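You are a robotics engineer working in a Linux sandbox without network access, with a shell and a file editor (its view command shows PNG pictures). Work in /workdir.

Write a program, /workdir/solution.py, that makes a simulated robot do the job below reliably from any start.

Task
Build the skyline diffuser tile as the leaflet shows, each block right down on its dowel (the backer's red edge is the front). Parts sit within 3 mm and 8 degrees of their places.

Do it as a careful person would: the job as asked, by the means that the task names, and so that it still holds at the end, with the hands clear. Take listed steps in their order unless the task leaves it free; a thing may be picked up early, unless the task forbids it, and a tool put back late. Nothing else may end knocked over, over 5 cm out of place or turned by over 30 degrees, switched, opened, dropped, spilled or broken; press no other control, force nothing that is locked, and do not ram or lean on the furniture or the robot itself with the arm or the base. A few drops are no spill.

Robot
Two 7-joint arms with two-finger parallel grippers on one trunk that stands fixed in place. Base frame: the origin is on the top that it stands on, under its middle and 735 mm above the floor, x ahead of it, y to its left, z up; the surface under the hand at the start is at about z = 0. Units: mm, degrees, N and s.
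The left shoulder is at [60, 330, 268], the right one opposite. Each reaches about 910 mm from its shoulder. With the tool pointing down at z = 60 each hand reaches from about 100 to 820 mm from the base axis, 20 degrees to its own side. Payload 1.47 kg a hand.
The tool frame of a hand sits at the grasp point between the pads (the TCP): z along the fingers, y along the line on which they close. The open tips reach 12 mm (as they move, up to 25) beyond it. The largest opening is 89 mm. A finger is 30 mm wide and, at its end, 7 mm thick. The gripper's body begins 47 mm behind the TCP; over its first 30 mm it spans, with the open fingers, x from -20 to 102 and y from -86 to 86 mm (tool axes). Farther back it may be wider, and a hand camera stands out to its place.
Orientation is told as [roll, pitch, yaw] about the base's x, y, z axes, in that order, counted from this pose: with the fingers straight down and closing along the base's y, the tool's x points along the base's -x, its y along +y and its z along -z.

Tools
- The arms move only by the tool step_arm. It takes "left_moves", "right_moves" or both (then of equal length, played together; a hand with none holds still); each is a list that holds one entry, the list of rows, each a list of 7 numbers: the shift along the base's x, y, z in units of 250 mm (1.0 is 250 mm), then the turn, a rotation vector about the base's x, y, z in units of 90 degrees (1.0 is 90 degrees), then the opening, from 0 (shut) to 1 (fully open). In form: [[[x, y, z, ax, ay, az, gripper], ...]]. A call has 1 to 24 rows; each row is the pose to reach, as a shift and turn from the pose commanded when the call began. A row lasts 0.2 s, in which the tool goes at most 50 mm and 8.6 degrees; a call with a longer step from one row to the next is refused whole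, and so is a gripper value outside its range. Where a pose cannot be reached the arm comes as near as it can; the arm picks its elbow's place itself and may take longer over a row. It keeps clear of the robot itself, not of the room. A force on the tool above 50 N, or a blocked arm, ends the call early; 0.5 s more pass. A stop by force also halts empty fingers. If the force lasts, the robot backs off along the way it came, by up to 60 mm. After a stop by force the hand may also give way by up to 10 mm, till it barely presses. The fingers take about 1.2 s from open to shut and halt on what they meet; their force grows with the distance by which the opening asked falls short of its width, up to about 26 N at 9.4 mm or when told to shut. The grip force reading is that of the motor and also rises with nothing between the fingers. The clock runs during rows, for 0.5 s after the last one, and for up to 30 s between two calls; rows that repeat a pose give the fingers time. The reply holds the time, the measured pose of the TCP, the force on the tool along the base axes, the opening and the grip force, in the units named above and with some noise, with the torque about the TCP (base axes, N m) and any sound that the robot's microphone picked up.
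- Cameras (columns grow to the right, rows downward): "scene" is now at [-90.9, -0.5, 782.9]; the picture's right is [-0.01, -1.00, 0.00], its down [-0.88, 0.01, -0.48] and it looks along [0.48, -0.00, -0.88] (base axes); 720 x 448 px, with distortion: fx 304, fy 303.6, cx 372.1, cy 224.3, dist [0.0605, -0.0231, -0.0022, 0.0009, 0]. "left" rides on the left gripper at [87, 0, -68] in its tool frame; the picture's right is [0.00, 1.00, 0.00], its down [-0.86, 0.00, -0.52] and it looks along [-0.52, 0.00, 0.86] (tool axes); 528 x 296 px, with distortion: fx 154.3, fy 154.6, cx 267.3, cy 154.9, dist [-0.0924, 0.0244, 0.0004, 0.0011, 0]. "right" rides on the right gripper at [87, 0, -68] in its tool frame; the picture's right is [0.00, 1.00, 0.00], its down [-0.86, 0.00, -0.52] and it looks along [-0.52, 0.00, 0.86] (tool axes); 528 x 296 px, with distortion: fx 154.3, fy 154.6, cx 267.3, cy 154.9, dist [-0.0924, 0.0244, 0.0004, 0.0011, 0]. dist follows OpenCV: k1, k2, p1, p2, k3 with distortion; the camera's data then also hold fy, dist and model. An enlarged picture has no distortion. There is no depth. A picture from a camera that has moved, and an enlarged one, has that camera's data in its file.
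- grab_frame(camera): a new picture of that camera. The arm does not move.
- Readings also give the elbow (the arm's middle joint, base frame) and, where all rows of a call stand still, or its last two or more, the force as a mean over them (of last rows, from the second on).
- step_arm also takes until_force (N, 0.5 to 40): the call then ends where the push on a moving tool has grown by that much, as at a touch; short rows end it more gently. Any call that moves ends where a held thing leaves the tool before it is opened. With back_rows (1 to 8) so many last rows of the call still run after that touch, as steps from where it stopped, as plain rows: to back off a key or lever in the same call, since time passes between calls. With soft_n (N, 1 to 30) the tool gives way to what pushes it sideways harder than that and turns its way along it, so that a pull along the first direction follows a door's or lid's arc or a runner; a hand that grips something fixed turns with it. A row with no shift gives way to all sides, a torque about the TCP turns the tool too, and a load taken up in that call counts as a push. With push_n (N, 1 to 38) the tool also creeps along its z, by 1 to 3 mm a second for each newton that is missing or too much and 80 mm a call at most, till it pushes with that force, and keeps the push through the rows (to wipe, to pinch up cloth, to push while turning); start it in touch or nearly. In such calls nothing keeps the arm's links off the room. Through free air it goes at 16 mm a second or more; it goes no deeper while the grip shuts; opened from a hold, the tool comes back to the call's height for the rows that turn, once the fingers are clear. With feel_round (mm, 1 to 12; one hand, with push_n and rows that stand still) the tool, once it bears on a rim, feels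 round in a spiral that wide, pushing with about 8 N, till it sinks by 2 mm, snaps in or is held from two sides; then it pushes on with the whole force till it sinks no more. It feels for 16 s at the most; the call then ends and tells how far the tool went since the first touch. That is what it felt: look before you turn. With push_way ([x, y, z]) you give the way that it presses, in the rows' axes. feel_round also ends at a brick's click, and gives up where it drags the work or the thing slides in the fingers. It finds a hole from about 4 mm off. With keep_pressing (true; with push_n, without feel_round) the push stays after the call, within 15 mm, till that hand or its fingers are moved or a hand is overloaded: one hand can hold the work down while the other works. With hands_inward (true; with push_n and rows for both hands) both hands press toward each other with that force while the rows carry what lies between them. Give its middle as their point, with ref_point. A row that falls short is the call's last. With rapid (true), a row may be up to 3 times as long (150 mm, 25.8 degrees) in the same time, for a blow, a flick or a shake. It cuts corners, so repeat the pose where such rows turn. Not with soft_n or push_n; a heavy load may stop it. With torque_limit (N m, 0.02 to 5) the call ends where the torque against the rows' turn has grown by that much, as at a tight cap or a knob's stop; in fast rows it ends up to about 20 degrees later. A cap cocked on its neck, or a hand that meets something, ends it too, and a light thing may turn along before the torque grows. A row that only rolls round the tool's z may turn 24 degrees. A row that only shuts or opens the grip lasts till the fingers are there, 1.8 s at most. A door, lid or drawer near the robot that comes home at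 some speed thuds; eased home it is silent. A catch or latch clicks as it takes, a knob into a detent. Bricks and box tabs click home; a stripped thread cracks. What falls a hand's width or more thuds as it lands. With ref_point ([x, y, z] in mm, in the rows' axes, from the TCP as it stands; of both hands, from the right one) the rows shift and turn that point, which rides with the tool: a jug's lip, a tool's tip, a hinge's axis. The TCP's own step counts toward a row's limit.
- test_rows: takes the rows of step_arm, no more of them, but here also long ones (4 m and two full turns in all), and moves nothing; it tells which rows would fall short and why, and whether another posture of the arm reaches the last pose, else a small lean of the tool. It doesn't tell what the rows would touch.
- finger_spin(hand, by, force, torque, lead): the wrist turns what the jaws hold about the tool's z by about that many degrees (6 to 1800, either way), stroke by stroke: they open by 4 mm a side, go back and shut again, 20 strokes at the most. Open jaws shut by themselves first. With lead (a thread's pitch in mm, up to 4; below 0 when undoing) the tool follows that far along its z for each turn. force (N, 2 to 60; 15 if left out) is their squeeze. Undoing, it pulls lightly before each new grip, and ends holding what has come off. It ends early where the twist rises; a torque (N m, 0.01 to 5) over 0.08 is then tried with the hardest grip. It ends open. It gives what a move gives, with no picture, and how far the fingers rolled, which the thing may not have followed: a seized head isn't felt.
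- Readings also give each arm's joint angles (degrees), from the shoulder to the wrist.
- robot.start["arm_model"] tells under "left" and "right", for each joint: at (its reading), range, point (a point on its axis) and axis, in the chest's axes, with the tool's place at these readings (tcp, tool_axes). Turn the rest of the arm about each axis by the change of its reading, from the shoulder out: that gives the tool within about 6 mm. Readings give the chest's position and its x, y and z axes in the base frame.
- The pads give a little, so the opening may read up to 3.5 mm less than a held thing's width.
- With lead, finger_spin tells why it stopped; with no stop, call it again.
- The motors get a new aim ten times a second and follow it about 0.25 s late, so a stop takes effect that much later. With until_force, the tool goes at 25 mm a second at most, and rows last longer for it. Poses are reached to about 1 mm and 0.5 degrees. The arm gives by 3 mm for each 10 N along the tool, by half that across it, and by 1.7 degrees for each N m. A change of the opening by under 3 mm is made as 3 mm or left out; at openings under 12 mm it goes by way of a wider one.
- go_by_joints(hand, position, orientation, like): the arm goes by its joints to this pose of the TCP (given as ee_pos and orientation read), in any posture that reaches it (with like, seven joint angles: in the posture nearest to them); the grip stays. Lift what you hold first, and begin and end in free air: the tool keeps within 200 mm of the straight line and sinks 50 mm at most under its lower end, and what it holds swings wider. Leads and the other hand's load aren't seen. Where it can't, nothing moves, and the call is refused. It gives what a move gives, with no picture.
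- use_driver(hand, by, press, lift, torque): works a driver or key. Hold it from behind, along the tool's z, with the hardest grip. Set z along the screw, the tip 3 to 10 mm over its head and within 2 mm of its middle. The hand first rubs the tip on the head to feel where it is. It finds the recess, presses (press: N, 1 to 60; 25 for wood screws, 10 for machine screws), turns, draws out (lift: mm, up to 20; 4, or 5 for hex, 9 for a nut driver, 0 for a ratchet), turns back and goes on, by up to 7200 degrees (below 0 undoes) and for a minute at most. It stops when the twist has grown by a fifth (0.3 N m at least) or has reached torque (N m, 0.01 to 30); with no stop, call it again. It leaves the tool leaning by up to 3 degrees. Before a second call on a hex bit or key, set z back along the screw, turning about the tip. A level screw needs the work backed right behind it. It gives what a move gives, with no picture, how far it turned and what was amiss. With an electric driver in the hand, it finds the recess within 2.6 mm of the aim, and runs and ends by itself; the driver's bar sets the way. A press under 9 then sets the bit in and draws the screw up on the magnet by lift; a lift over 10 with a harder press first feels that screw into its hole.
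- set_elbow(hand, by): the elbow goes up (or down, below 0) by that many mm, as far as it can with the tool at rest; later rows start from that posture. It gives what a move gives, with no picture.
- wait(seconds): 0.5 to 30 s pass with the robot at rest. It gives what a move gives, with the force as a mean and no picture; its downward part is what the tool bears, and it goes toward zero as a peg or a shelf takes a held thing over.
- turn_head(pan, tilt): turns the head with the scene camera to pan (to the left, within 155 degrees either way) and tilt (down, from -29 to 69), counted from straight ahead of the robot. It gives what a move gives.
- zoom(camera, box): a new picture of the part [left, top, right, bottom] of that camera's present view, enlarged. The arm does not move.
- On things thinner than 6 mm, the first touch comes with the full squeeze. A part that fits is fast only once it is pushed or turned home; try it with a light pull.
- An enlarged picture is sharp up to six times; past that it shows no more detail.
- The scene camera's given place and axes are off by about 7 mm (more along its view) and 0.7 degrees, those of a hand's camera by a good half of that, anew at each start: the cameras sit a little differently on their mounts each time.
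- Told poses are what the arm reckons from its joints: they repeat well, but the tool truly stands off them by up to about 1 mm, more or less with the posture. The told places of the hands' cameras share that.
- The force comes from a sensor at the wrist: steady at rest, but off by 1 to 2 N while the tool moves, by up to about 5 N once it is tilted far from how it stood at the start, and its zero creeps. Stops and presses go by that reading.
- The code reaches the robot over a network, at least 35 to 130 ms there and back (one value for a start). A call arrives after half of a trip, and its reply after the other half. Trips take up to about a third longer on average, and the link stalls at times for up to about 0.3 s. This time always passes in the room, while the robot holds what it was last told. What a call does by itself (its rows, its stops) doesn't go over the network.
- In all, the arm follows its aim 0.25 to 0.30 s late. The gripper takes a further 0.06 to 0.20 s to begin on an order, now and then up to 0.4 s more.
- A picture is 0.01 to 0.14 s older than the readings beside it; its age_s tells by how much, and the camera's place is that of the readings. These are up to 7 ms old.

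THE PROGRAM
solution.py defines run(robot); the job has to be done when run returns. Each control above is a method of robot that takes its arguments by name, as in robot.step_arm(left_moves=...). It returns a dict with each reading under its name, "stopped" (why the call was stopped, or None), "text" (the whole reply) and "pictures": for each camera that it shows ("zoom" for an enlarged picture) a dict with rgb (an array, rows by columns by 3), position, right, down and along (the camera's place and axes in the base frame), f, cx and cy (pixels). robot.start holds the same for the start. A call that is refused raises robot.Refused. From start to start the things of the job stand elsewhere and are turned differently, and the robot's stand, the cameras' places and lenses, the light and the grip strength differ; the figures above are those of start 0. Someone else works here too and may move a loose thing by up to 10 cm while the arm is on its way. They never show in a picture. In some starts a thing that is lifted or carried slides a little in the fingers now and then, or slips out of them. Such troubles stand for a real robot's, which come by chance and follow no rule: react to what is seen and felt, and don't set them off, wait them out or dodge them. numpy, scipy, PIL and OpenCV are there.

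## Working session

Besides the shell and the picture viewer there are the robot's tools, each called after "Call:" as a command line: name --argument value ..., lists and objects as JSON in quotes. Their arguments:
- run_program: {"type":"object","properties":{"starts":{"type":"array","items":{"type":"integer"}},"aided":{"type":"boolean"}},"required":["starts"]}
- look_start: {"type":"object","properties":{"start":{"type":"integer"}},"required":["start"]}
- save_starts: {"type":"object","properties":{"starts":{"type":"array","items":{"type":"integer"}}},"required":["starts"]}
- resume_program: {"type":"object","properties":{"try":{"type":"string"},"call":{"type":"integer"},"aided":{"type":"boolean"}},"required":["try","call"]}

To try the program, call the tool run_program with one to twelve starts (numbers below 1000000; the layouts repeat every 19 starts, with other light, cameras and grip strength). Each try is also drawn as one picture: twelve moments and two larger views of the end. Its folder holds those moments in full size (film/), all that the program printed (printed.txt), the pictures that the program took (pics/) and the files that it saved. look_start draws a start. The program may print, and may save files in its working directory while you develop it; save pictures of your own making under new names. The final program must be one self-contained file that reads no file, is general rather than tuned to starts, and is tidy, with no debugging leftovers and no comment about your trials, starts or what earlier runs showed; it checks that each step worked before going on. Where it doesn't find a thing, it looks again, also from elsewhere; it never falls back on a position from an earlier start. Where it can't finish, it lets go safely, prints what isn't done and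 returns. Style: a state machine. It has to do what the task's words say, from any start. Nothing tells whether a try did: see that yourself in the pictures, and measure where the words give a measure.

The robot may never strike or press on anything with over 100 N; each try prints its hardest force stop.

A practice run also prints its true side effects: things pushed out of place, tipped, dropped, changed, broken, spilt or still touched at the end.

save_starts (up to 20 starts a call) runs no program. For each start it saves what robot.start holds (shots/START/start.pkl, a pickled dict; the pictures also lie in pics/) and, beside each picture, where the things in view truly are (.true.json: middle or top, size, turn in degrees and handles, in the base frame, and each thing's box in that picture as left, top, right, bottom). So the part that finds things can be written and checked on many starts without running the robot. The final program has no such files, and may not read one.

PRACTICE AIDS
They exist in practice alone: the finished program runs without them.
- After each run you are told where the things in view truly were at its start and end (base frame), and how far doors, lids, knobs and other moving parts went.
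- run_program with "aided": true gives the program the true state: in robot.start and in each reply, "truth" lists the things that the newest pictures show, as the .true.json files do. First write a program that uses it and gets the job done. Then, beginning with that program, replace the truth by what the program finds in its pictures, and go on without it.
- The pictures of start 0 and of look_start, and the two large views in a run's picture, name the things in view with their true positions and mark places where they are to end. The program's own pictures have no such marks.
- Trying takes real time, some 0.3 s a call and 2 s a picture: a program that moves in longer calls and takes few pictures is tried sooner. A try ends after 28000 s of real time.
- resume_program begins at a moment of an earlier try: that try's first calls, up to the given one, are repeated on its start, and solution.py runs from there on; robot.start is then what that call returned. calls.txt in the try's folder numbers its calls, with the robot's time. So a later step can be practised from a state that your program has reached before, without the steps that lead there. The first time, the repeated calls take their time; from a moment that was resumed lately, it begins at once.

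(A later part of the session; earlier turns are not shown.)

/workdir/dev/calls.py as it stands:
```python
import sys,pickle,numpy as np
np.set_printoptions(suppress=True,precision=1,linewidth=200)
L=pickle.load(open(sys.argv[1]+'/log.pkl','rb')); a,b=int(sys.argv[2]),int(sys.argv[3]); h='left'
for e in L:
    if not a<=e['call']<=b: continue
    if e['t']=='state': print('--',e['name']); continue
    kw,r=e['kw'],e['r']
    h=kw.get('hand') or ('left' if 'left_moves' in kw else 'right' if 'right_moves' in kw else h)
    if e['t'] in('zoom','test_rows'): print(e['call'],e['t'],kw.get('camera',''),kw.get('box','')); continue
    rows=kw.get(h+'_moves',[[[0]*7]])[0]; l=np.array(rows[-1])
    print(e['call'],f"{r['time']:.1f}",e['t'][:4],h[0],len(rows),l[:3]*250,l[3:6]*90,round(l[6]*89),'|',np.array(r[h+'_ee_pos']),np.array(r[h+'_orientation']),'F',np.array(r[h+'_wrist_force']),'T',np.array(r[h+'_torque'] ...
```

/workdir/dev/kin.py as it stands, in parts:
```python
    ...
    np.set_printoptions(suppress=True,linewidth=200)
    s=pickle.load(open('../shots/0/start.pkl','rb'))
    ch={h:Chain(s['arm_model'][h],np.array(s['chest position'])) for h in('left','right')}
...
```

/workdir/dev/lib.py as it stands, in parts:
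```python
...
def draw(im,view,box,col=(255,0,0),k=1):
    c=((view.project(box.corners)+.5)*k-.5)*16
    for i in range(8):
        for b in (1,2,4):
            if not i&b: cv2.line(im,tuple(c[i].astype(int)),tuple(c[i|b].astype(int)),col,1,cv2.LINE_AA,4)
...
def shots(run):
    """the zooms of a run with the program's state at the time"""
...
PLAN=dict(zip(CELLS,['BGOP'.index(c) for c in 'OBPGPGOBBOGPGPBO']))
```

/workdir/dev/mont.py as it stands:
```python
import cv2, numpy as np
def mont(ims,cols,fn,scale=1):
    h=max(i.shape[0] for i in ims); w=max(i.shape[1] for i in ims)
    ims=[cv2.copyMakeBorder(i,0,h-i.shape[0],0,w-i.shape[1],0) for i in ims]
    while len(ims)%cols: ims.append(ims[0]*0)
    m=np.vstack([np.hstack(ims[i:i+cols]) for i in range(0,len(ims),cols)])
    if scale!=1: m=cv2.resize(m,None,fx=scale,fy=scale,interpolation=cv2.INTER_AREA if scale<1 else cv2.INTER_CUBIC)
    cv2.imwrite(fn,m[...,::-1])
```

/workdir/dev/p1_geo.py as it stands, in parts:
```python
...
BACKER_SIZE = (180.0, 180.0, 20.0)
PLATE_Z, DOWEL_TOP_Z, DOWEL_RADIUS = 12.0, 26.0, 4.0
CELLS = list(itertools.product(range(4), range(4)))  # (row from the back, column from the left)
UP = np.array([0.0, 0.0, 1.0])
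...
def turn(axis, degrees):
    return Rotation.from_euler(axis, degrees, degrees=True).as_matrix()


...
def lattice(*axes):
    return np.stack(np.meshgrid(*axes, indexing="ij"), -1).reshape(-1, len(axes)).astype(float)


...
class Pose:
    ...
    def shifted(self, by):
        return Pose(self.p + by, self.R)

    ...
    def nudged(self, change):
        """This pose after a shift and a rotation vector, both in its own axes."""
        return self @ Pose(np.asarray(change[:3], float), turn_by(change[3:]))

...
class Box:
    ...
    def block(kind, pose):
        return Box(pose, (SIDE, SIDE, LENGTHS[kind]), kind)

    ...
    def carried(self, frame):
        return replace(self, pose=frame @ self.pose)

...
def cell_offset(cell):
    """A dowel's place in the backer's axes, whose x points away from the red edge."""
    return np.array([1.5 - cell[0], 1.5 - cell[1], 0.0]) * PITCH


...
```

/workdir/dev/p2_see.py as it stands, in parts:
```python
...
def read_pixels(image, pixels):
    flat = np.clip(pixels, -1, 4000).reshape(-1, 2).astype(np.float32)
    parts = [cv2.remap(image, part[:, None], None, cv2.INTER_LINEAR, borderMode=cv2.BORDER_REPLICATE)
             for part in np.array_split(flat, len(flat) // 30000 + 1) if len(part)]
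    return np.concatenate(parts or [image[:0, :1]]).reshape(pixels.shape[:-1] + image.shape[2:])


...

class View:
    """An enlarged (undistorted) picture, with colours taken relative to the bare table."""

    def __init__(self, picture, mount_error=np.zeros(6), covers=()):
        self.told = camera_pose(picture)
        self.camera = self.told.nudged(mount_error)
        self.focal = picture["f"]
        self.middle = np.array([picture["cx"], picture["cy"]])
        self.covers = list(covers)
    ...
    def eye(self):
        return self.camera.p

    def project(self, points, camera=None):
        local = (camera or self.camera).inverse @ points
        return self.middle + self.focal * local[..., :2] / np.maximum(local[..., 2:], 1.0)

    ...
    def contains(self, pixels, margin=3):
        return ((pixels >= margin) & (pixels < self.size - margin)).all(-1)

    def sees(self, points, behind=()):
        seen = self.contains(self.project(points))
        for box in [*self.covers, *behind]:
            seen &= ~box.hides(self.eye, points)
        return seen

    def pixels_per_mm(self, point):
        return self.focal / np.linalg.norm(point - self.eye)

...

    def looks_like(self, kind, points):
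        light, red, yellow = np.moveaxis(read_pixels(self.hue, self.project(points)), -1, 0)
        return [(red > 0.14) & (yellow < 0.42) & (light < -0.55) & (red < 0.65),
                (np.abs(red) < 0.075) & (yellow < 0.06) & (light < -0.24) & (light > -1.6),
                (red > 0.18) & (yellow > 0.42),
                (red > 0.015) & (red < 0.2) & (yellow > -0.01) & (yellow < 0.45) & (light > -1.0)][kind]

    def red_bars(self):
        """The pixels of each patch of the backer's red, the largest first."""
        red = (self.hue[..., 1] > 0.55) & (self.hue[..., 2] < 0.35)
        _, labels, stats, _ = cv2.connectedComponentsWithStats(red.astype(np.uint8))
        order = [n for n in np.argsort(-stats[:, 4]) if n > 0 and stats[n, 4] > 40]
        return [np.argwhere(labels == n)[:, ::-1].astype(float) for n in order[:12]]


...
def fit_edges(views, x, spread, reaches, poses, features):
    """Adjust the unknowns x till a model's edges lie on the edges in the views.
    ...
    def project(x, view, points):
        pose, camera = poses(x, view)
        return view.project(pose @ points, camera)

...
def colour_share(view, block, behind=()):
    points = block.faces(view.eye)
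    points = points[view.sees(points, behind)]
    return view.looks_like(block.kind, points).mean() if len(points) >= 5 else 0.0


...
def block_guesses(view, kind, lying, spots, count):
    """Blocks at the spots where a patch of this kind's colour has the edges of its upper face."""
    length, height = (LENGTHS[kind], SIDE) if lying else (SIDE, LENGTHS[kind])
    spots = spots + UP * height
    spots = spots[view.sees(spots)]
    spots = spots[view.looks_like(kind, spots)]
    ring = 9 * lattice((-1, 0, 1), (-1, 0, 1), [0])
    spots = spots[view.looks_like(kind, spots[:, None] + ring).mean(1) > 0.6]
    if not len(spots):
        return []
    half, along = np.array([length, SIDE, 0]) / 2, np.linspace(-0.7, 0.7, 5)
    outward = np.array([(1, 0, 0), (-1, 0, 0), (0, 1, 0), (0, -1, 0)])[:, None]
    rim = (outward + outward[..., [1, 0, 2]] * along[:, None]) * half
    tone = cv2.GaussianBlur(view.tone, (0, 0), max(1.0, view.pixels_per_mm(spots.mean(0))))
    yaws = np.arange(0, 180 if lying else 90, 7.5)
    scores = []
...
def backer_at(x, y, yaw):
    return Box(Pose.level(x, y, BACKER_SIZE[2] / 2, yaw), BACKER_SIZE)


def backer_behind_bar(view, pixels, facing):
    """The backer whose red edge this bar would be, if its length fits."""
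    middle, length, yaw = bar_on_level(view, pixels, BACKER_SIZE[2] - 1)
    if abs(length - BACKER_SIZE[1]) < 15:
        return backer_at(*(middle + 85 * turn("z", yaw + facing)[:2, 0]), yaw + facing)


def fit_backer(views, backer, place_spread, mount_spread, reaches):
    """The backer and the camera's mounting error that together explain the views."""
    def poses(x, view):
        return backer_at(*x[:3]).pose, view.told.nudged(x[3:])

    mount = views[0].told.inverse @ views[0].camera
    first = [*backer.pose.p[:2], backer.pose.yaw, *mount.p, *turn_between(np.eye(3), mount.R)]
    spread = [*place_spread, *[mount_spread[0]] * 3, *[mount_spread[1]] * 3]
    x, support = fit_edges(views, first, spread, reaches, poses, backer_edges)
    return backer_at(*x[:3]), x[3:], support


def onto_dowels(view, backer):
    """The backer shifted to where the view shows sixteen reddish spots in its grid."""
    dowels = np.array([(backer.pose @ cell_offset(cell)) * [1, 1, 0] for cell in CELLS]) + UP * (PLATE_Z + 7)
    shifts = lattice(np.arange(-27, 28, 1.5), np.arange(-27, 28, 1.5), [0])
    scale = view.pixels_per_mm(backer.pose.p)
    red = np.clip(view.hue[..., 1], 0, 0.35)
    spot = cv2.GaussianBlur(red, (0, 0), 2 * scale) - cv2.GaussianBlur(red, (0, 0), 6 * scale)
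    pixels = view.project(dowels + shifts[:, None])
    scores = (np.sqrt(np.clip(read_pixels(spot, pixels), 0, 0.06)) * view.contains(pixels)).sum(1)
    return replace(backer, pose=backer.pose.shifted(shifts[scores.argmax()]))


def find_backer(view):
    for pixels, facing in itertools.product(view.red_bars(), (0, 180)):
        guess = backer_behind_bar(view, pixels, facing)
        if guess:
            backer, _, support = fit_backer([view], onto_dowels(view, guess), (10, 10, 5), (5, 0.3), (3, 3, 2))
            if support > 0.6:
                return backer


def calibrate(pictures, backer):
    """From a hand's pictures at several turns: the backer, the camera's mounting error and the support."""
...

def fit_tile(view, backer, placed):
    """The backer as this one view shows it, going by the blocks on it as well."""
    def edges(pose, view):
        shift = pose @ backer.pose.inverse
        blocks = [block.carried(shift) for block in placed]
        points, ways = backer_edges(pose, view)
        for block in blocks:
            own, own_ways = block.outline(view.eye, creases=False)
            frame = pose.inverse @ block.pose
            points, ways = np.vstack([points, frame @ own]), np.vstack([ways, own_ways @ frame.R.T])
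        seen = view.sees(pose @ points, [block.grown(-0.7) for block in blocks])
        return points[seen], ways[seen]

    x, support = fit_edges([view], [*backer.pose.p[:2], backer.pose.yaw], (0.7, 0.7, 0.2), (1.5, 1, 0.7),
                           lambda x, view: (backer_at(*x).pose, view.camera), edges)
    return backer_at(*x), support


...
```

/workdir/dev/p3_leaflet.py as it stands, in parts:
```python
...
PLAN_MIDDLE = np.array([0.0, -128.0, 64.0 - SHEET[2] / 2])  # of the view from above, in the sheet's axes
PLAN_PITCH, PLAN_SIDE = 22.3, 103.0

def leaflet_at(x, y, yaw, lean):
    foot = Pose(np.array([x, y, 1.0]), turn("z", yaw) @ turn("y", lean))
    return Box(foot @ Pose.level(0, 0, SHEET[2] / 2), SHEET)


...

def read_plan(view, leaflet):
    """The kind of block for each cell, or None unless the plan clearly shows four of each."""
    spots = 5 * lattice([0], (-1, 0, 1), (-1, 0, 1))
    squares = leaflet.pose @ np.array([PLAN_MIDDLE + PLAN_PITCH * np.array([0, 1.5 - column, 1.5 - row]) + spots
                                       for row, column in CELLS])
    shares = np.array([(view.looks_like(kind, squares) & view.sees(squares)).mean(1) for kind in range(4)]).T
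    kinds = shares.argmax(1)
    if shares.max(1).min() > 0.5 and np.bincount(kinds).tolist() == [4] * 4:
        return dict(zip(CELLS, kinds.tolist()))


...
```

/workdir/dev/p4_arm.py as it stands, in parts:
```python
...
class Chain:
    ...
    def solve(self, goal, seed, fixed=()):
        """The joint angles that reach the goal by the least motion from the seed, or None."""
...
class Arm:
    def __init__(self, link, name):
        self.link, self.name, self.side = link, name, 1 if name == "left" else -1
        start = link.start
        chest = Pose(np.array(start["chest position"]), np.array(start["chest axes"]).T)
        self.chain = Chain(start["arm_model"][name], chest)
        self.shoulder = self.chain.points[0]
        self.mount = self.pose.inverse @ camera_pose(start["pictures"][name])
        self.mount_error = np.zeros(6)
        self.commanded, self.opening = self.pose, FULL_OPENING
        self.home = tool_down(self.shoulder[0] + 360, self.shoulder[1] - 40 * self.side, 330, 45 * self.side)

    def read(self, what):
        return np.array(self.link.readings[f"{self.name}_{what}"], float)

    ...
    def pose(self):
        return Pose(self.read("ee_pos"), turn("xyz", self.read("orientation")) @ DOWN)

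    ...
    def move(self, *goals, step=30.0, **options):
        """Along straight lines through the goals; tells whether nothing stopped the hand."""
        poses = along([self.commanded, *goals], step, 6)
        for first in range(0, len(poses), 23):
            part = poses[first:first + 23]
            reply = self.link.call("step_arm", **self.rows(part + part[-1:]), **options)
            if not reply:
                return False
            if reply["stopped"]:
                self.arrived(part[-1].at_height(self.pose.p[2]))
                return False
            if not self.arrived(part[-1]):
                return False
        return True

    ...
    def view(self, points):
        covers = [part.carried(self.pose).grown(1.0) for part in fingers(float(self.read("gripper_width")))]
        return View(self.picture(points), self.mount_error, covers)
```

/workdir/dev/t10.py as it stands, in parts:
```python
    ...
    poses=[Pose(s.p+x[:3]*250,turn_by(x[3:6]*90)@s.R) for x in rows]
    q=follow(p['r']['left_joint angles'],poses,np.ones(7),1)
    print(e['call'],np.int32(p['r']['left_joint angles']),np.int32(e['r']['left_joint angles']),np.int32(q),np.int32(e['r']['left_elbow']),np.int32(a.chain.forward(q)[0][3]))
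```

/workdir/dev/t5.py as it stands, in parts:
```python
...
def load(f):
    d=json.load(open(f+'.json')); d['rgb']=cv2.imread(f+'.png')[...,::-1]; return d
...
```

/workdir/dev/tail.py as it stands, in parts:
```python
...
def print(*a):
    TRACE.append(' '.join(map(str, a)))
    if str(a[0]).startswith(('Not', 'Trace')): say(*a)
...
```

View /tmp/a.png

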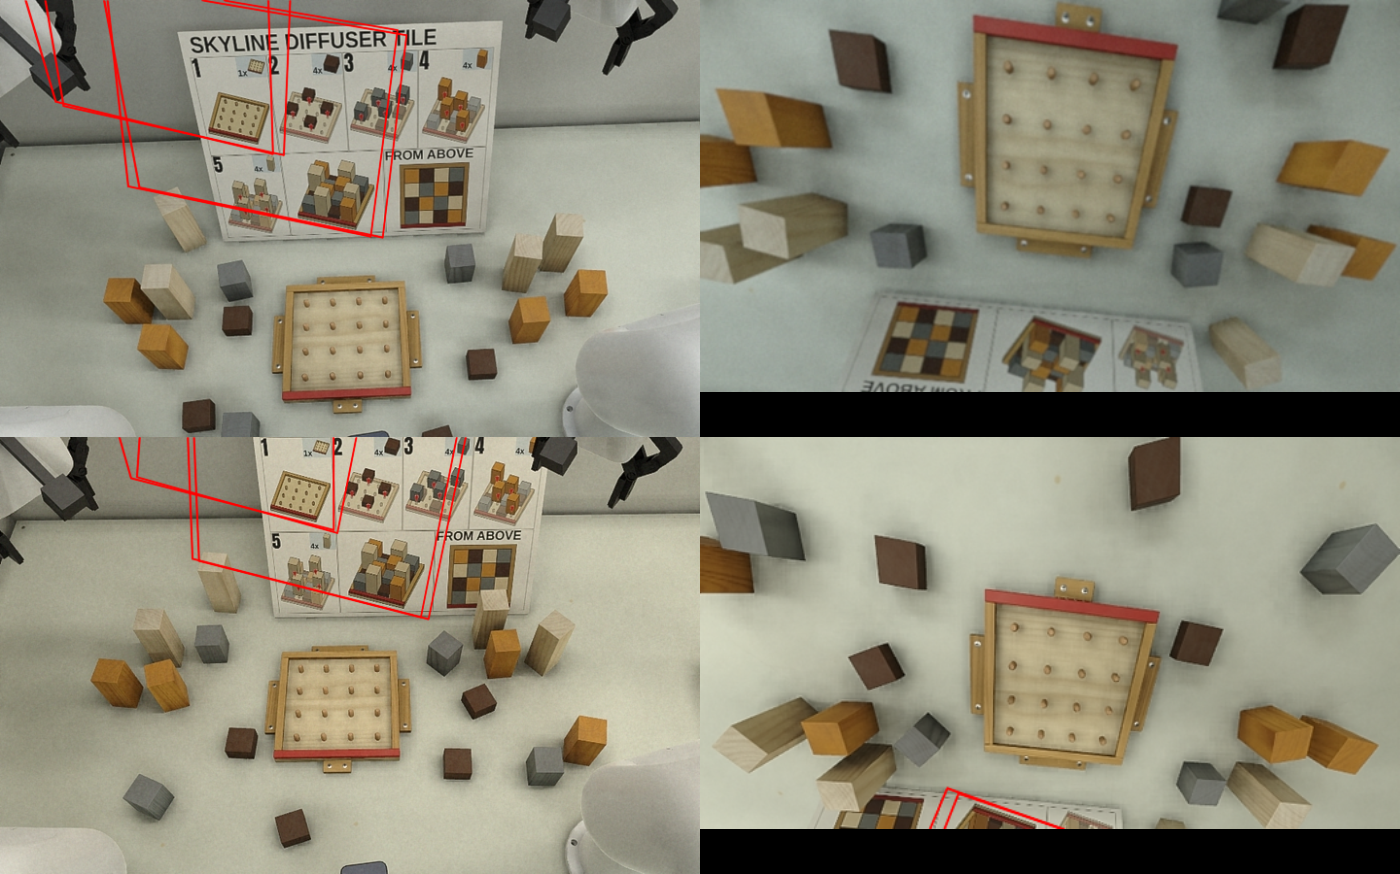

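```bash
cd /workdir/dev && cat > u2.py <<'E'
from lib import *
ims=[]
for run,box in (('013_start47',(380,140,510,250)),('013_start50',(430,90,560,200)),('012_start7',None),('013_start40',None),('013_start67',None),('013_start38',None)):
    S=shots(run); s=S[0]; v=s.view()
    if box is None:
        c=v.project(S[3].leaflet.pose@PLAN_MIDDLE).astype(int); box=(c[0]-65,c[1]-55,c[0]+65,c[1]+55)
    ims.append(cv2.resize(s.pic['rgb'][box[1]:box[3],box[0]:box[2]],None,fx=3.5,fy=3.5,interpolation=cv2.INTER_CUBIC))
mont(ims,3,'/tmp/a.png')
E
python3 u2.py
```

```text
(no output)
```

View /tmp/a.png

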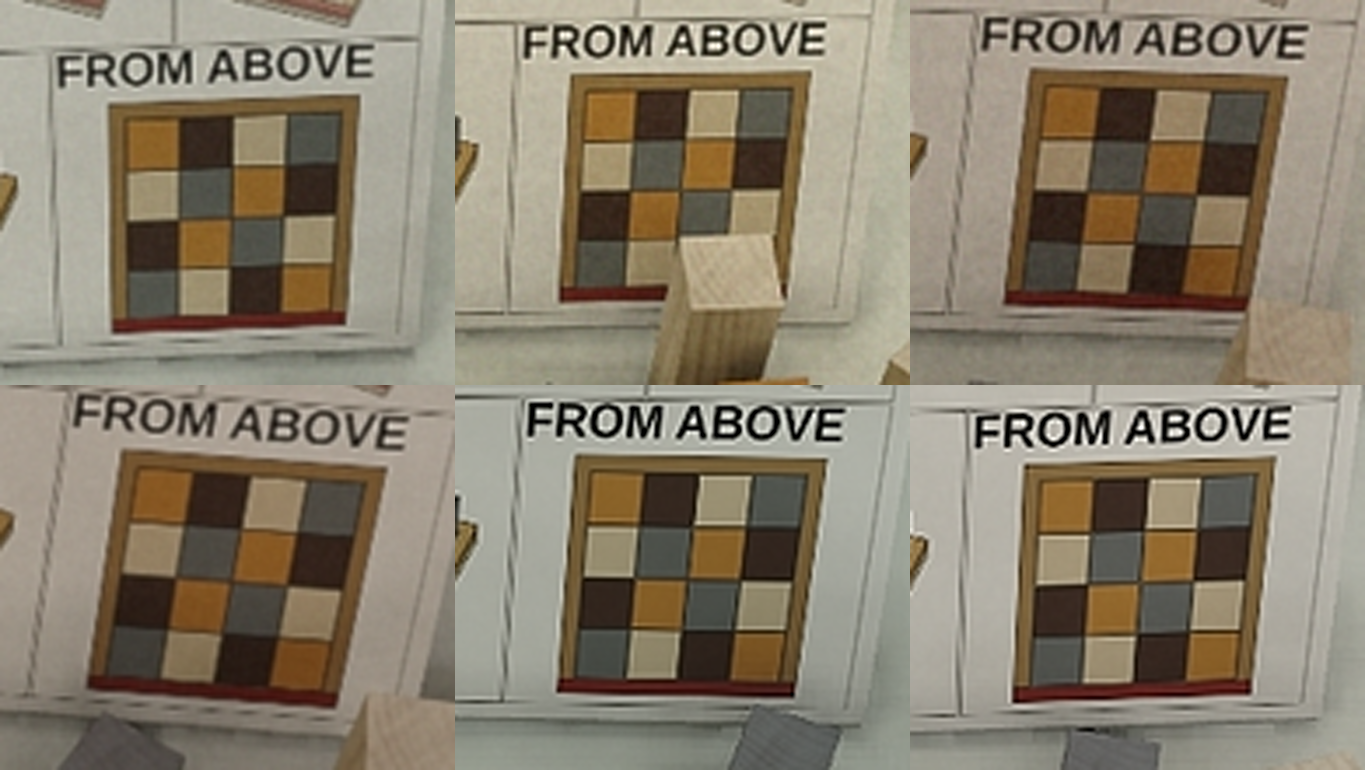

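```bash
cd /workdir/dev && cat > u3.py <<'E'
from lib import *
S=shots('013_start38'); sc=[s for s in S if s.cam=='scene']
print([ (s.state,s.call) for s in sc], sc[2].err)
s=sc[1]; v=View(s.pic); bk=sc[2].backer
r=find_backer(v); print(r and (r.pose.p,r.pose.yaw), bk.pose.p)
r0=find_backer(View(sc[0].pic)); print(r0.pose.p,r0.pose.yaw)
im=s.pic['rgb'].copy(); draw(im,View(s.pic,sc[2].err),bk); draw(im,v,r or r0,(0,0,255))
ims=[im]
S=shots('013_start40')
for s in S:
    if s.state=='aim' and 170<s.call<290:
        im=s.pic['rgb'].copy(); draw(im,s.view(),s.held.carried(s.tool)); ims.append(im); print(s.call,im.shape)
mont(ims[:4],2,'/tmp/a.png')
E
python3 u3.py
```

```text
[('find_tile', 3), ('calibrate', 26), ('survey', 27), ('survey', 28)] [12.23 15.87  3.75  0.45  0.57  0.2 ]
(array([347.57,  30.28,  10.  ]), np.float64(-5.979497562794572)) [338.64  10.32  10.  ]
[346.85  32.34  10.  ] -5.969378883010812
174 (296, 528, 3)
208 (296, 528, 3)
245 (296, 528, 3)
282 (296, 528, 3)
```

View /tmp/a.png

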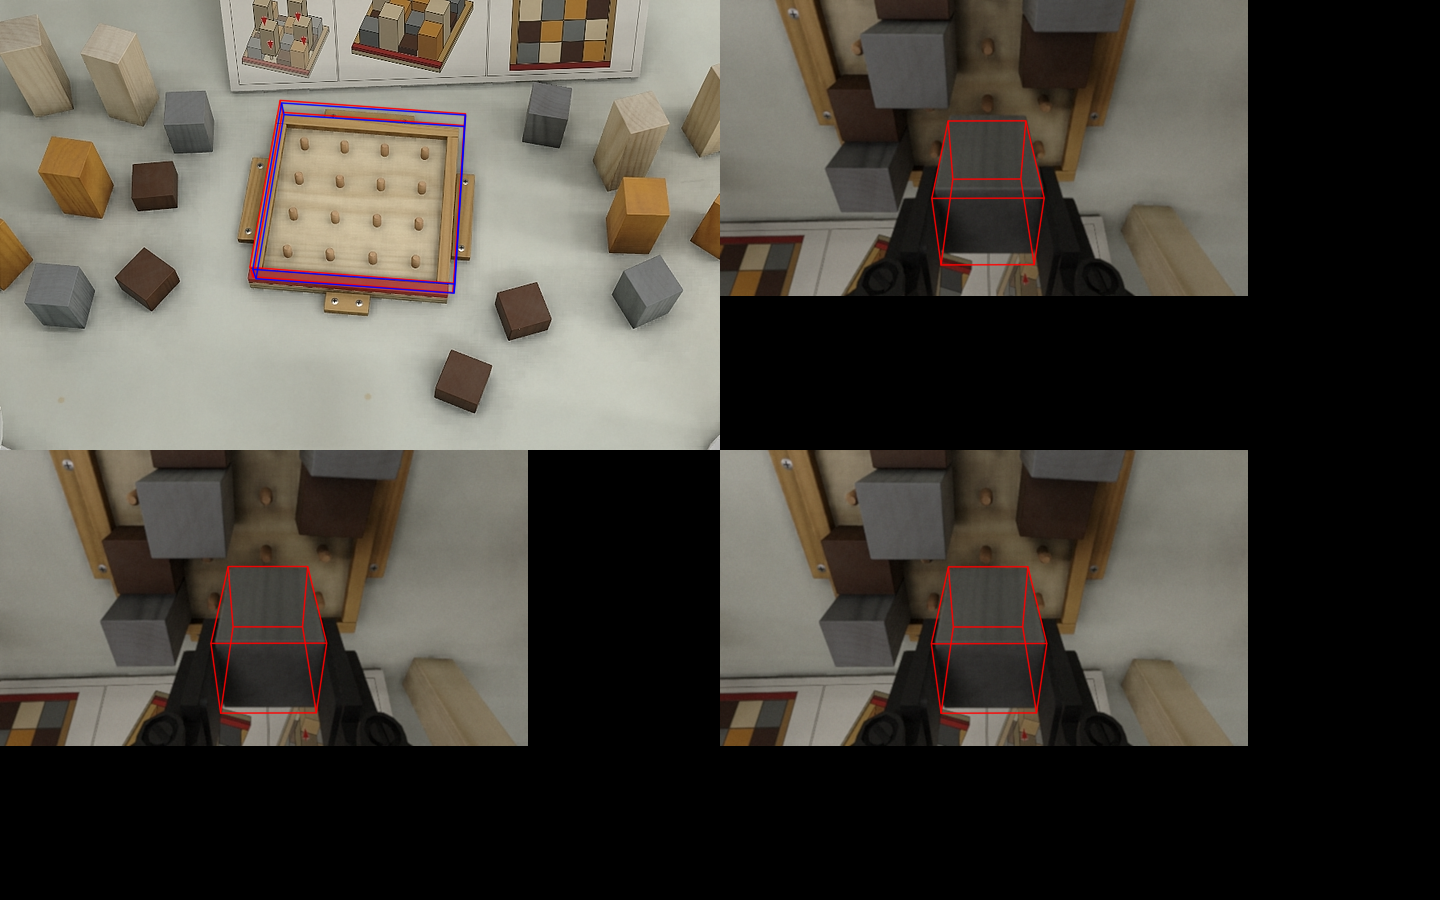

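```bash
cd /workdir/dev && cat > u4.py <<'E'
from lib import *
L=pickle.load(open('../runs/013_start67/log.pkl','rb'))
for e in L:
    if e['call'] in (70,71) and e['t']=='step_arm': print(e['r']['text'][:420].replace('\n',' | ')); print(e['r']['left_joint angles'])
st=pickle.load(open('../shots/0/start.pkl','rb')); print(st['arm_model']['left']['range'])
L=pickle.load(open('../runs/013_start40/log.pkl','rb'))
for e in L:
    if e['call'] in (379,) and e['t']!='state': print(str(e['r'].get('truth'))[:700])
S=shots('013_start40'); sc=[s for s in S if s.cam=='scene']
s=sc[2]; v=s.view(); im=s.pic['rgb'].copy()
s2=S[S.index(s)+2]
for b in s2.loose: draw(im,v,b)
draw(im,v,s.leaflet,(0,0,255))
s=sc[-1]; v=s.view(); im2=s.pic['rgb'].copy()
for x in range(100,700,100):
  for y in range(-800,-300,100): 
    p=v.project(np.array([x,y,0.])).astype(int); cv2.circle(im2,tuple(p),2,(255,0,0),-1); cv2.putText(im2,f'{x},{y}',tuple(p),0,.35,(255,0,0))
mont([im,im2],2,'/tmp/a.png')
E
python3 u4.py; python3 calls.py ../runs/013_start40 320 322;python3 calls.py ../runs/013_start40 368 370
```

```text
time: 113.3 | left_ee_pos: [372.0, 93.0, 48.7] | left_orientation: [0.1, -29.9, 43.3] | left_wrist_force: [0.0, 0.4, -0.4] | left_torque: [-0.03, 0.02, -0.02] | left_gripper_width: 38.1 | left_gripper_force: 27.9 | left_joint angles: [50.3, 8.7, -1.2, 142.0, -48.1, 41.7, -47.4] | left_elbow: [122.0, 257.1, 549.9] | right_ee_pos: [419.9, -289.7, 330.4] | right_orientation: [0.0, -0.2, -45.0] | right_wrist_force: [0.1, -0.1, 0.5] | right_torq
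[50.3, 8.7, -1.2, 142.0, -48.1, 41.7, -47.4]
time: 116.0 | left_ee_pos: [393.8, -52.6, 165.8] | left_orientation: [0.1, -30.0, 75.7] | left_wrist_force: [0.1, 1.0, -0.8] | left_torque: [-0.08, 0.04, 0.0] | left_gripper_width: 38.1 | left_gripper_force: 27.9 | left_joint angles: [57.6, 27.0, 1.2, 91.7, -21.5, 83.9, -38.9] | left_elbow: [155.1, 178.0, 505.1] | left hand out of reach, approached as far as the arm can: row 10 (row 10: the arm would meet the other arm; short by 8.0 m
[57.6, 27.0, 1.2, 91.7, -21.5, 83.9, -38.9]
[[-175.0, 175.0], [-116.0, 118.0], [-175.0, 175.0], [-3.0, 181.0], [-175.0, 175.0], [-95.0, 178.0], [-175.0, 175.0]]
[{'name': 'three-inch tile block', 'centre': [356.0, 232.0, 19.0], 'size': [38.0, 38.0, 76.0], 'yaw': -167.0, 'tilt': 90, 'foot_top_z': [0.0, 38.0]}, {'name': 'one-inch tile block', 'centre': [326.0, 71.0, 25.0], 'size': [38.0, 38.0, 25.0], 'yaw': -102.0, 'tilt': 0, 'foot_top_z': [12.0, 37.0]}, {'name': 'four-inch tile block', 'centre': [515.0, 168.0, 51.0], 'size': [38.0, 38.0, 102.0], 'yaw': -100.0, 'tilt': 0, 'foot_top_z': [0.0, 102.0]}, {'name': 'two-inch tile block', 'centre': [287.0, 76.0, 37.0], 'size': [38.0, 38.0, 51.0], 'yaw': -100.0, 'tilt': 0, 'foot_top_z': [12.0, 63.0]}, {'name': 'four-inch tile block', 'centre': [399.0, -262.0, 51.0], 'size': [38.0, 38.0, 102.0], 'yaw': -100.0,
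320 511.6 step l 2 [0. 0. 0.] [0. 0. 0.] 0 | [370.8 248.7  79.9] [-0.1 -0.1 15.2] F [ 0.1  0.1 -0.3] T [-10.   0.   0.] w 38.1  
-- carry
321 513.0 step l 4 [ 0.  0. 10.] [0. 0. 0.] 0 | [370.6 248.8  89.5] [-0.1 -0.1 15.2] F [ 0.1  0.1 -0.9] T [-30.   0.   0.] w 38.1  
322 515.5 step l 12 [  33.7 -186.2  117.8] [  0.   -0.1 -21.9] 0 | [401.7  76.2 207.7] [ 0.4  0.2 -5.1] F [ 0.1  0.2 -0.9] T [-40.  30.   0.] w 20.6 stopped in row 11 (left hand): the held thing left the tool; the comma 
-- lost
368 590.1 step r 2 [0. 0. 0.] [0. 0. 0.] 0 | [ 227.4 -302.8   79.2] [   0.   -15.  -158.8] F [ 0.2 -0.5  0.3] T [ 90.  10. -20.] w 38.1  
-- carry
369 591.5 step r 4 [ 0.  0. 10.] [0. 0. 0.] 0 | [ 227.  -302.7   89.2] [   0.1  -15.  -158.8] F [ 0.2 -0.2 -0.5] T [ 40.  30. -10.] w 38.1  
370 593.2 step r 16 [134.5 291.3 117.6] [ -0.    0.  -27.7] 0 | [ 245.6 -263.4  206.7] [   0.1  -15.3 -162.6] F [ 0.4 -0.3  0.4] T [ 60.  30. -20.] w 0.0 stopped in row 6 (right hand): the held thing left the tool; the comma 
-- lost
```

View /tmp/a.png

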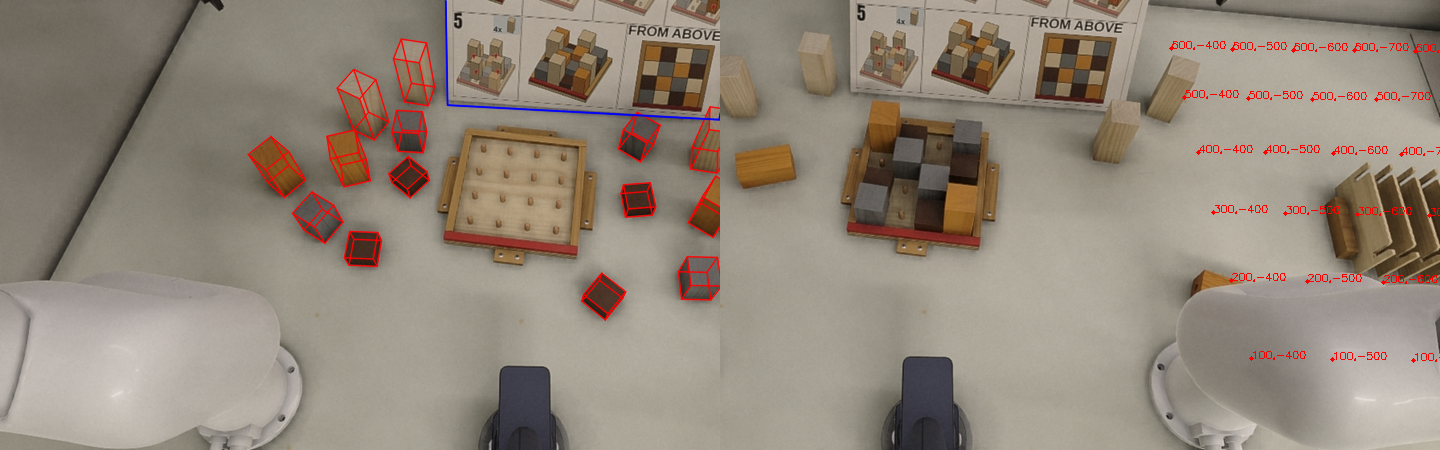

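```bash
cd /workdir/dev && python3 - <<'E'
import re
s=open('p2_see.py').read()
a=s.index('def onto_dowels'); b=s.index('def find_backer')
s=s[:a]+'''def onto_dowels(view, backer):
    """The backer shifted to where the view shows sixteen reddish spots in its grid."""
    dowels = np.array([(backer.pose @ cell_offset(cell)) * [1, 1, 0] for cell in CELLS]) + UP * (PLATE_Z + 7)
    shifts = lattice(np.arange(-30, 31, 1.5), np.arange(-30, 31, 1.5), [0])
    red = cv2.GaussianBlur(view.hue[..., 1], (0, 0), 1.5 * view.pixels_per_mm(backer.pose.p))
    ring = np.array([turn("z", backer.pose.yaw + yaw)[:, 0] for yaw in range(0, 360, 45)])
    pixels = view.project(dowels + shifts[:, None])
    around = read_pixels(red, view.project(dowels[:, None] + 12 * ring + shifts[:, None, None])).max(-1)
    scores = (np.sqrt(np.clip(read_pixels(red, pixels) - around, 0, 0.1)) * view.contains(pixels)).sum(1)
    return replace(backer, pose=backer.pose.shifted(shifts[scores.argmax()]))


'''+s[b:]
open('p2_see.py','w').write(s)
s=open('p3_leaflet.py').read()
a=s.index('def read_plan')
s=s[:a]+'''PLAN_SPOTS = np.array([PLAN_MIDDLE + PLAN_PITCH * np.array([0, 1.5 - column, 1.5 - row])
                       + 6 * lattice([0], (-1, 1), (-1, 1)) for row, column in CELLS])


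def plan_shares(view, spots):
    """For each square of the plan and each kind of block, the share of the square that has its colour."""
    return (view.colours(spots) & view.sees(spots)[..., None]).mean(-2)


def leaflet_guesses(view, backer):
    """Places behind the backer where a leaflet's plan would have four squares of each colour."""
    middles = backer.pose.p * [1, 1, 0] + lattice(np.arange(110, 320, 6), np.arange(-360, 361, 6), [0])
    guesses = []
    for yaw in np.arange(-18, 19, 6) + backer.pose.yaw:
        spots = leaflet_at(0, 0, yaw, LEAN).pose @ PLAN_SPOTS
        feet = middles - spots.mean((0, 1)) * [1, 1, 0]
        shares = np.sort(plan_shares(view, spots + feet[:, None, None]), axis=1)
        scores = (shares[:, -4:].sum(1) - shares[:, :-4].sum(1))[:, :3].sum(1)
        guesses.append((scores.max(), [*feet[scores.argmax(), :2], yaw, LEAN]))
    return [guess for score, guess in sorted(guesses, reverse=True)[:3] if score > 6]


def read_leaflet(view, backer):
    """The leaflet and the kind of block for each cell; None unless its plan clearly shows four of each."""
    fits = [fit_edges([view], guess, (10, 10, 4, 5), (8, 6, 4, 3, 2),
                      lambda x, view: (leaflet_at(*x).pose, view.camera), leaflet_edges)
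            for guess in leaflet_guesses(view, backer)]
    for x, support in sorted(fits, key=lambda fit: -fit[1]):
        shares = plan_shares(view, leaflet_at(*x).pose @ PLAN_SPOTS)
        kinds = shares.argmax(1)
        if support > 0.5 and shares.max(1).min() >= 0.5 and np.bincount(kinds).tolist() == [4] * 4:
            return leaflet_at(*x), dict(zip(CELLS, kinds.tolist()))
'''
s=s.replace('PLAN_PITCH, PLAN_SIDE = 22.3, 103.0','PLAN_PITCH = 22.3\nLEAN = 30.0')
open('p3_leaflet.py','w').write(s)
s=open('p2_see.py').read()
a=s.index('    def looks_like'); b=s.index('    def red_bars')
s=s[:a]+'''    def colours(self, points):
        """For each point and each kind of block, whether the picture has that kind's colour there."""
        return kind_colours(read_pixels(self.hue, self.project(points)))

'''+s[b:]
s=s.replace('''class View:''','''def kind_colours(hue):
    light, red, yellow = np.moveaxis(hue, -1, 0)
    return np.stack([(red > 0.14) & (yellow < 0.42) & (light < -0.55) & (red < 0.65),
                     (np.abs(red) < 0.075) & (yellow < 0.06) & (light < -0.24) & (light > -1.6),
                     (red > 0.18) & (yellow > 0.42),
                     (red > 0.015) & (red < 0.2) & (yellow > -0.01) & (yellow < 0.45) & (light > -1.0)], -1)


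class View:''')
s=s.replace('view.looks_like(block.kind, points).mean()','view.colours(points)[:, block.kind].mean()').replace('spots[view.looks_like(kind, spots)]','spots[view.colours(spots)[:, kind]]').replace('view.looks_like(kind, spots[:, None] + ring).mean(1)','view.colours(spots[:, None] + ring)[..., kind].mean(1)')
open('p2_see.py','w').write(s)
E
cat > u5.py <<'E'
from lib import *
for run in sorted(os.listdir('../runs')):
    if run<'011': continue
    S=shots(run); ok=[s for s in S if s.state=='survey']
    for s in S:
        if s.state not in('find_tile',) and not (s.state=='calibrate' and s.cam=='scene'): continue
        v=View(s.pic); t=time.time(); b=find_backer(v); t1=time.time(); r=b and read_leaflet(v,b)
        print(run,s.cam,b and (b.pose.p[:2],round(b.pose.yaw,1)),r and (r[0].pose.p,round(r[0].pose.yaw),r[1]==PLAN),round(t1-t,1),round(time.time()-t1,1))
    if ok:
        bk=ok[0].backer
        print('    hand',[tuple(np.round(onto_dowels(s.view() if False else View(s.pic),backer_at(*(bk.pose.p[:2]+[15,-15]),bk.pose.yaw+1)).pose.p[:2]-bk.pose.p[:2]).astype(int).tolist()) for s in S if s.state=='calibrate'])
E
python3 u5.py
```

```text
011_start7 scene (array([336.52,   8.95]), np.float64(-5.9)) (array([555.11, -70.89, 132.53]), 1, True) 0.0 0.4
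011_start7 scene (array([336.42,   8.95]), np.float64(-5.9)) (array([557.56, -70.89, 130.83]), 1, True) 0.0 0.3
    hand [(2, 3), (2, 3), (-2, 2), (-2, 2), (-2, -2), (-3, 3), (-3, 3), (4, 4), (3, 4), (4, -3), (-6, -2)]
012_start7 scene (array([336.53,   8.97]), np.float64(-5.9)) (array([555.11, -70.89, 132.53]), 1, True) 0.0 0.4
012_start7 scene (array([336.29,   8.97]), np.float64(-5.9)) (array([556.74, -70.79, 131.38]), 1, True) 0.0 0.4
    hand [(3, 3), (2, 2), (-2, 2), (-2, 2), (0, -2), (-3, 3), (-3, 3), (4, 4), (3, 4), (4, -3), (-6, -2)]
013_start38 scene (array([346.85,  32.34]), np.float64(-6.0)) (array([563.2 , -40.62, 124.95]), -1, True) 0.0 0.4
013_start38 scene (array([347.57,  30.28]), np.float64(-6.0)) None 0.0 0.4
    hand [(8, -3), (9, -8), (6, 9), (9, 9), (-6, 8), (4, -3), (4, -3), (-3, -4), (-3, -3), (-3, 3), (-8, -14)]
013_start40 scene (array([337.32,   7.29]), np.float64(-6.2)) (array([560.41, -94.27, 126.53]), -3, True) 0.0 0.4
013_start40 scene (array([338.08,   7.24]), np.float64(-6.3)) (array([557.75, -95.11, 130.56]), -4, True) 0.0 0.4
    hand [(3, 0), (2, 0), (0, 2), (0, 2), (0, 0), (6, 0), (4, 0), (0, -4), (2, -3), (-3, 0), (-4, -4)]
013_start47 scene (array([229.52,   5.56]), np.float64(-6.1)) (array([479.36, -35.88, 129.72]), -7, True) 0.0 0.4
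013_start47 left (array([240.46,  11.42]), np.float64(-6.4)) None 0.0 0.4
013_start47 left (array([240.17,   9.68]), np.float64(-6.5)) None 0.0 0.4
013_start47 left None None 0.0 0.0
013_start47 left None None 0.0 0.0
013_start47 right (array([239.85,  13.89]), np.float64(-6.1)) None 0.0 0.4
013_start47 right (array([239.68,  14.09]), np.float64(-6.1)) None 0.0 0.4
013_start47 right None None 0.0 0.0
013_start47 right None None 0.0 0.0
013_start50 scene (array([338.86,   4.74]), np.float64(-6.7)) None 0.0 0.4
013_start50 left (array([341.34,  12.04]), np.float64(-6.5)) None 0.0 0.4
013_start50 left (array([341.34,  10.99]), np.float64(-6.5)) None 0.0 0.4
013_start50 left (array([341.01,  12.61]), np.float64(-6.5)) None 0.0 0.4
013_start50 left (array([340.8 ,  10.94]), np.float64(-6.5)) None 0.0 0.4
013_start50 right (array([332.66,  11.45]), np.float64(-6.6)) None 0.0 0.3
013_start50 right (array([333.19,  10.52]), np.float64(-6.5)) None 0.0 0.3
013_start50 right (array([333.02,  10.69]), np.float64(-6.6)) None 0.0 0.4
013_start50 right (array([332.65,  11.16]), np.float64(-6.6)) None 0.0 0.4
013_start51 scene (array([339.1 ,   3.32]), np.float64(-6.8)) None 0.0 0.4
013_start51 scene (array([338.08,   3.76]), np.float64(-6.9)) None 0.0 0.4
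    hand [(0, 2), (0, 2), (-2, 2), (0, 2), (0, 2), (3, 3), (3, 2), (3, -3), (2, -2), (-2, -2), (-6, -8)]
013_start67 scene (array([ 337.32, -106.01]), np.float64(-6.8)) (array([ 590.45, -102.18,  133.42]), -6, True) 0.0 0.4
013_start67 scene (array([ 337.06, -104.76]), np.float64(-6.8)) None 0.0 0.4
    hand [(-4, 3), (-4, 4), (-3, -4), (-3, -4), (3, -2), (0, 3), (0, 3), (3, 0), (4, 0), (2, -3), (-6, -21)]
```

```bash
cd /workdir/dev && python3 - <<'E'
s=open('p2_see.py').read()
a=s.index('def fit_backer'); b=s.index('def onto_dowels')
s=s[:a]+s[b:]
a=s.index('def find_backer'); b=s.index('def fit_tile')
s=s[:a]+'''def calibrate(pictures, backer, doubt, mount_doubt):
    """The backer and the camera's mounting error that together explain the pictures, and their support.

    The backer may be off by `doubt`, the camera by `mount_doubt` and by three times that along its view.
    """
    def poses(x, view):
        return backer_at(*x[:3]).pose, view.told.nudged(x[3:])

    spread = np.r_[doubt, doubt, doubt / 4, mount_doubt * np.array([1, 1, 3, 0.12, 0.12, 0.12])]
    fits = []
    for depth in mount_doubt * np.array([0, 2.5, -2.5, 5, -5]):
        views = [View(picture, [0, 0, depth, 0, 0, 0]) for picture in pictures]
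        shifts = np.concatenate([(onto_dowels(view, backer).pose.p - backer.pose.p)[:2] for view in views])
        terms = np.vstack([np.hstack([np.eye(2), -view.camera.R[:2, :2]]) for view in views])
        x = np.linalg.solve(terms.T @ terms + np.diag(spread[[0, 1, 3, 4]] ** -2), terms.T @ shifts)
        first = [*backer.pose.p[:2] + x[:2], backer.pose.yaw, *x[2:], depth, 0, 0, 0]
        fits.append(fit_edges(views, first, spread, (3, 3, 2, 1.5, 1, 0.7), poses, backer_edges))
    x, support = max(fits, key=lambda fit: fit[1])
    return backer_at(*x[:3]), x[3:], support


def find_backer(picture):
    view = View(picture)
    for pixels, facing in itertools.product(view.red_bars(), (0, 180)):
        guess = backer_behind_bar(view, pixels, facing)
        if guess:
            backer, _, support = calibrate([picture], guess, 20, 7)
            if support > 0.6:
                return backer


'''+s[b:]
s=s.replace('abs(length - BACKER_SIZE[1]) < 15','abs(length - BACKER_SIZE[1]) < 20')
open('p2_see.py','w').write(s)
E
cat > u5.py <<'E'
from lib import *
ims=[]
for run in sorted(os.listdir('../runs')):
    if run<'012': continue
    S=shots(run); ok=[s for s in S if s.state=='survey']
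    t=time.time(); b=find_backer(S[0].pic); print(run,b and b.pose.p[:2],round(time.time()-t,1))
    if ok:
        for cam in ('left','right'):
            t=time.time(); r=calibrate([s.pic for s in S if s.state=='calibrate' and s.cam==cam],b,12,4); print('   ',cam,r[0].pose.p[:2],round(r[0].pose.yaw,2),r[1],round(r[2],2),round(time.time()-t,1))
        b=r[0]
    for s in [S[0]]+[s for s in S if s.state=='calibrate' and s.cam=='scene']:
        r=calibrate([s.pic],b,0.01,7); print('    scene',r[1],round(r[2],2))
        if s is S[0]:
            v=View(s.pic,r[1]); l=read_leaflet(v,b); print('      ',l and (l[0].pose.p,l[1]==PLAN))
            if not l:
                im=s.pic['rgb'].copy()
                for g in leaflet_guesses(v,b):
                    x,su=fit_edges([v], g, (10, 10, 4, 5), (8, 6, 4, 3, 2),lambda x, view: (leaflet_at(*x).pose, view.camera), leaflet_edges); print(g,x,su,plan_shares(v,leaflet_at(*x).pose@PLAN_SPOTS).max(1)); draw(im,v,leaflet_at(*x))
                ims.append(im)
mont(ims,2,'/tmp/a.png')
E
python3 u5.py
```

```text
012_start7 [341.73   8.85] 0.4
    left [338.79  10.49] -6.65 [-3.35 -3.87 -2.69 -0.58  0.12  0.26] 0.99 1.3
    right [338.83  10.15] -6.53 [-2.12  3.05 -0.77 -0.22 -0.17 -0.1 ] 0.98 1.2
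    scene [-4.46  1.24  2.31  0.27  0.27  0.59] 0.98
       (array([557.36, -72.49, 132.81]), True)
    scene [-5.49  1.16  2.61  0.28  0.33  0.54] 0.98
013_start38 [348.3   24.96] 0.3
    left [338.98  10.47] -6.75 [  5.03  -2.26 -12.81   0.37   0.36  -0.01] 0.99 1.3
    right [338.64  10.32] -6.62 [ 1.66 -2.78 -2.68  0.06  0.23  0.27] 0.99 1.3
    scene [ 13.22   4.86 -14.81   0.43   0.83   0.27] 0.98
       (array([555.6 , -70.43, 131.94]), True)
    scene [ 10.19   7.19 -14.39   0.6    1.01   0.16] 0.98
013_start40 [341.14   7.6 ] 0.3
    left [339.19  11.02] -6.67 [-1.15 -3.14 -0.06 -0.25  0.14  0.01] 0.99 1.2
    right [339.74  10.82] -6.59 [ 0.79 -3.41 -2.45  0.06 -0.21  0.19] 0.99 1.2
    scene [-5.07  0.1   1.82  0.2   0.1   0.35] 0.99
       (array([562.94, -91.99, 126.86]), True)
    scene [-5.52  2.02  2.42  0.34  0.11  0.32] 1.0
013_start47 [235.52   8.05] 0.3
    scene [-1.13 -2.86 -1.47  0.48 -0.27  0.16] 0.94
       (array([504.07, -38.48, 127.98]), True)
013_start50 [341.12   3.18] 0.4
    scene [ 0.58 -1.12  0.75  0.13  0.1  -0.1 ] 0.95
       None
[np.float64(516.5642738871636), np.float64(-126.46163119334051), np.float64(-0.6474113891342883), 30.0] [ 516.19 -126.77   -1.44   30.04] 0.6081081081081081 [0.5  0.5  1.   1.   1.   1.   1.   0.75 1.   0.75 1.   1.   0.75 1.   0.75 1.  ]
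[np.float64(543.9180740895371), np.float64(-122.914414349044), np.float64(-12.647411389134287), 30.0] [ 544.79 -123.81  -12.94   33.31] 0.4931506849315068 [1.   0.75 1.   1.   1.   1.   1.   1.   0.75 0.75 1.   1.   1.   1.   0.75 1.  ]
[np.float64(524.1482231096279), np.float64(-123.971246809413), np.float64(-6.647411389134288), 30.0] [ 526.62 -125.     -6.16   33.19] 0.7702702702702703 [0.5  1.   1.   1.   1.   1.   1.   0.75 1.   0.75 1.   1.   1.   1.   1.   1.  ]
013_start51 [340.87   3.86] 0.3
    left [339.3   11.35] -6.43 [-0.19 -0.1  -1.51  0.05 -0.04 -0.14] 0.98 1.3
    right [340.01  10.22] -6.38 [-2.69 -1.37 -3.37  0.17  0.29 -0.14] 0.97 1.3
    scene [-4.68 -0.03 -1.49  0.13 -0.18 -0.3 ] 0.97
       None
[np.float64(508.86722618446845), np.float64(-77.56839743463843), np.float64(-0.38191165920533265), 30.0] [508.27 -74.23  -1.43  27.02] 0.88 [1. 1. 1. 1. 1. 1. 1. 1. 1. 1. 1. 1. 1. 1. 1. 1.]
[np.float64(516.4394895538632), np.float64(-69.0150941056188), np.float64(-6.381911659205333), 30.0] [512.79 -74.05  -4.27  32.83] 0.8108108108108109 [1. 1. 1. 1. 1. 1. 1. 1. 1. 1. 1. 1. 1. 1. 1. 1.]
[np.float64(479.7078376200754), np.float64(-117.98451483672048), np.float64(-24.381911659205333), 30.0] [ 479.67 -119.24  -24.97   32.17] 0.32222222222222224 [0.5  1.   1.   0.25 0.5  1.   1.   1.   1.   1.   1.   1.   1.   1.   0.75 1.  ]
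    scene [-2.83  0.35 -0.35  0.18 -0.32 -0.36] 0.95
013_start67 [ 342.96 -100.37] 0.3
    left [338.64 -88.95] -6.58 [-3.99  1.29  4.24 -0.2   0.23  0.07] 0.99 1.2
    right [339.76 -89.42] -6.64 [-1.65 -2.64  4.18 -0.27 -0.18 -0.29] 0.98 1.2
    scene [-11.27   1.75   2.11   0.17  -0.66   0.19] 0.94
       (array([593.5 , -81.33, 133.05]), True)
    scene [-9.25  1.71  2.35  0.2  -0.81  0.25] 0.96
```

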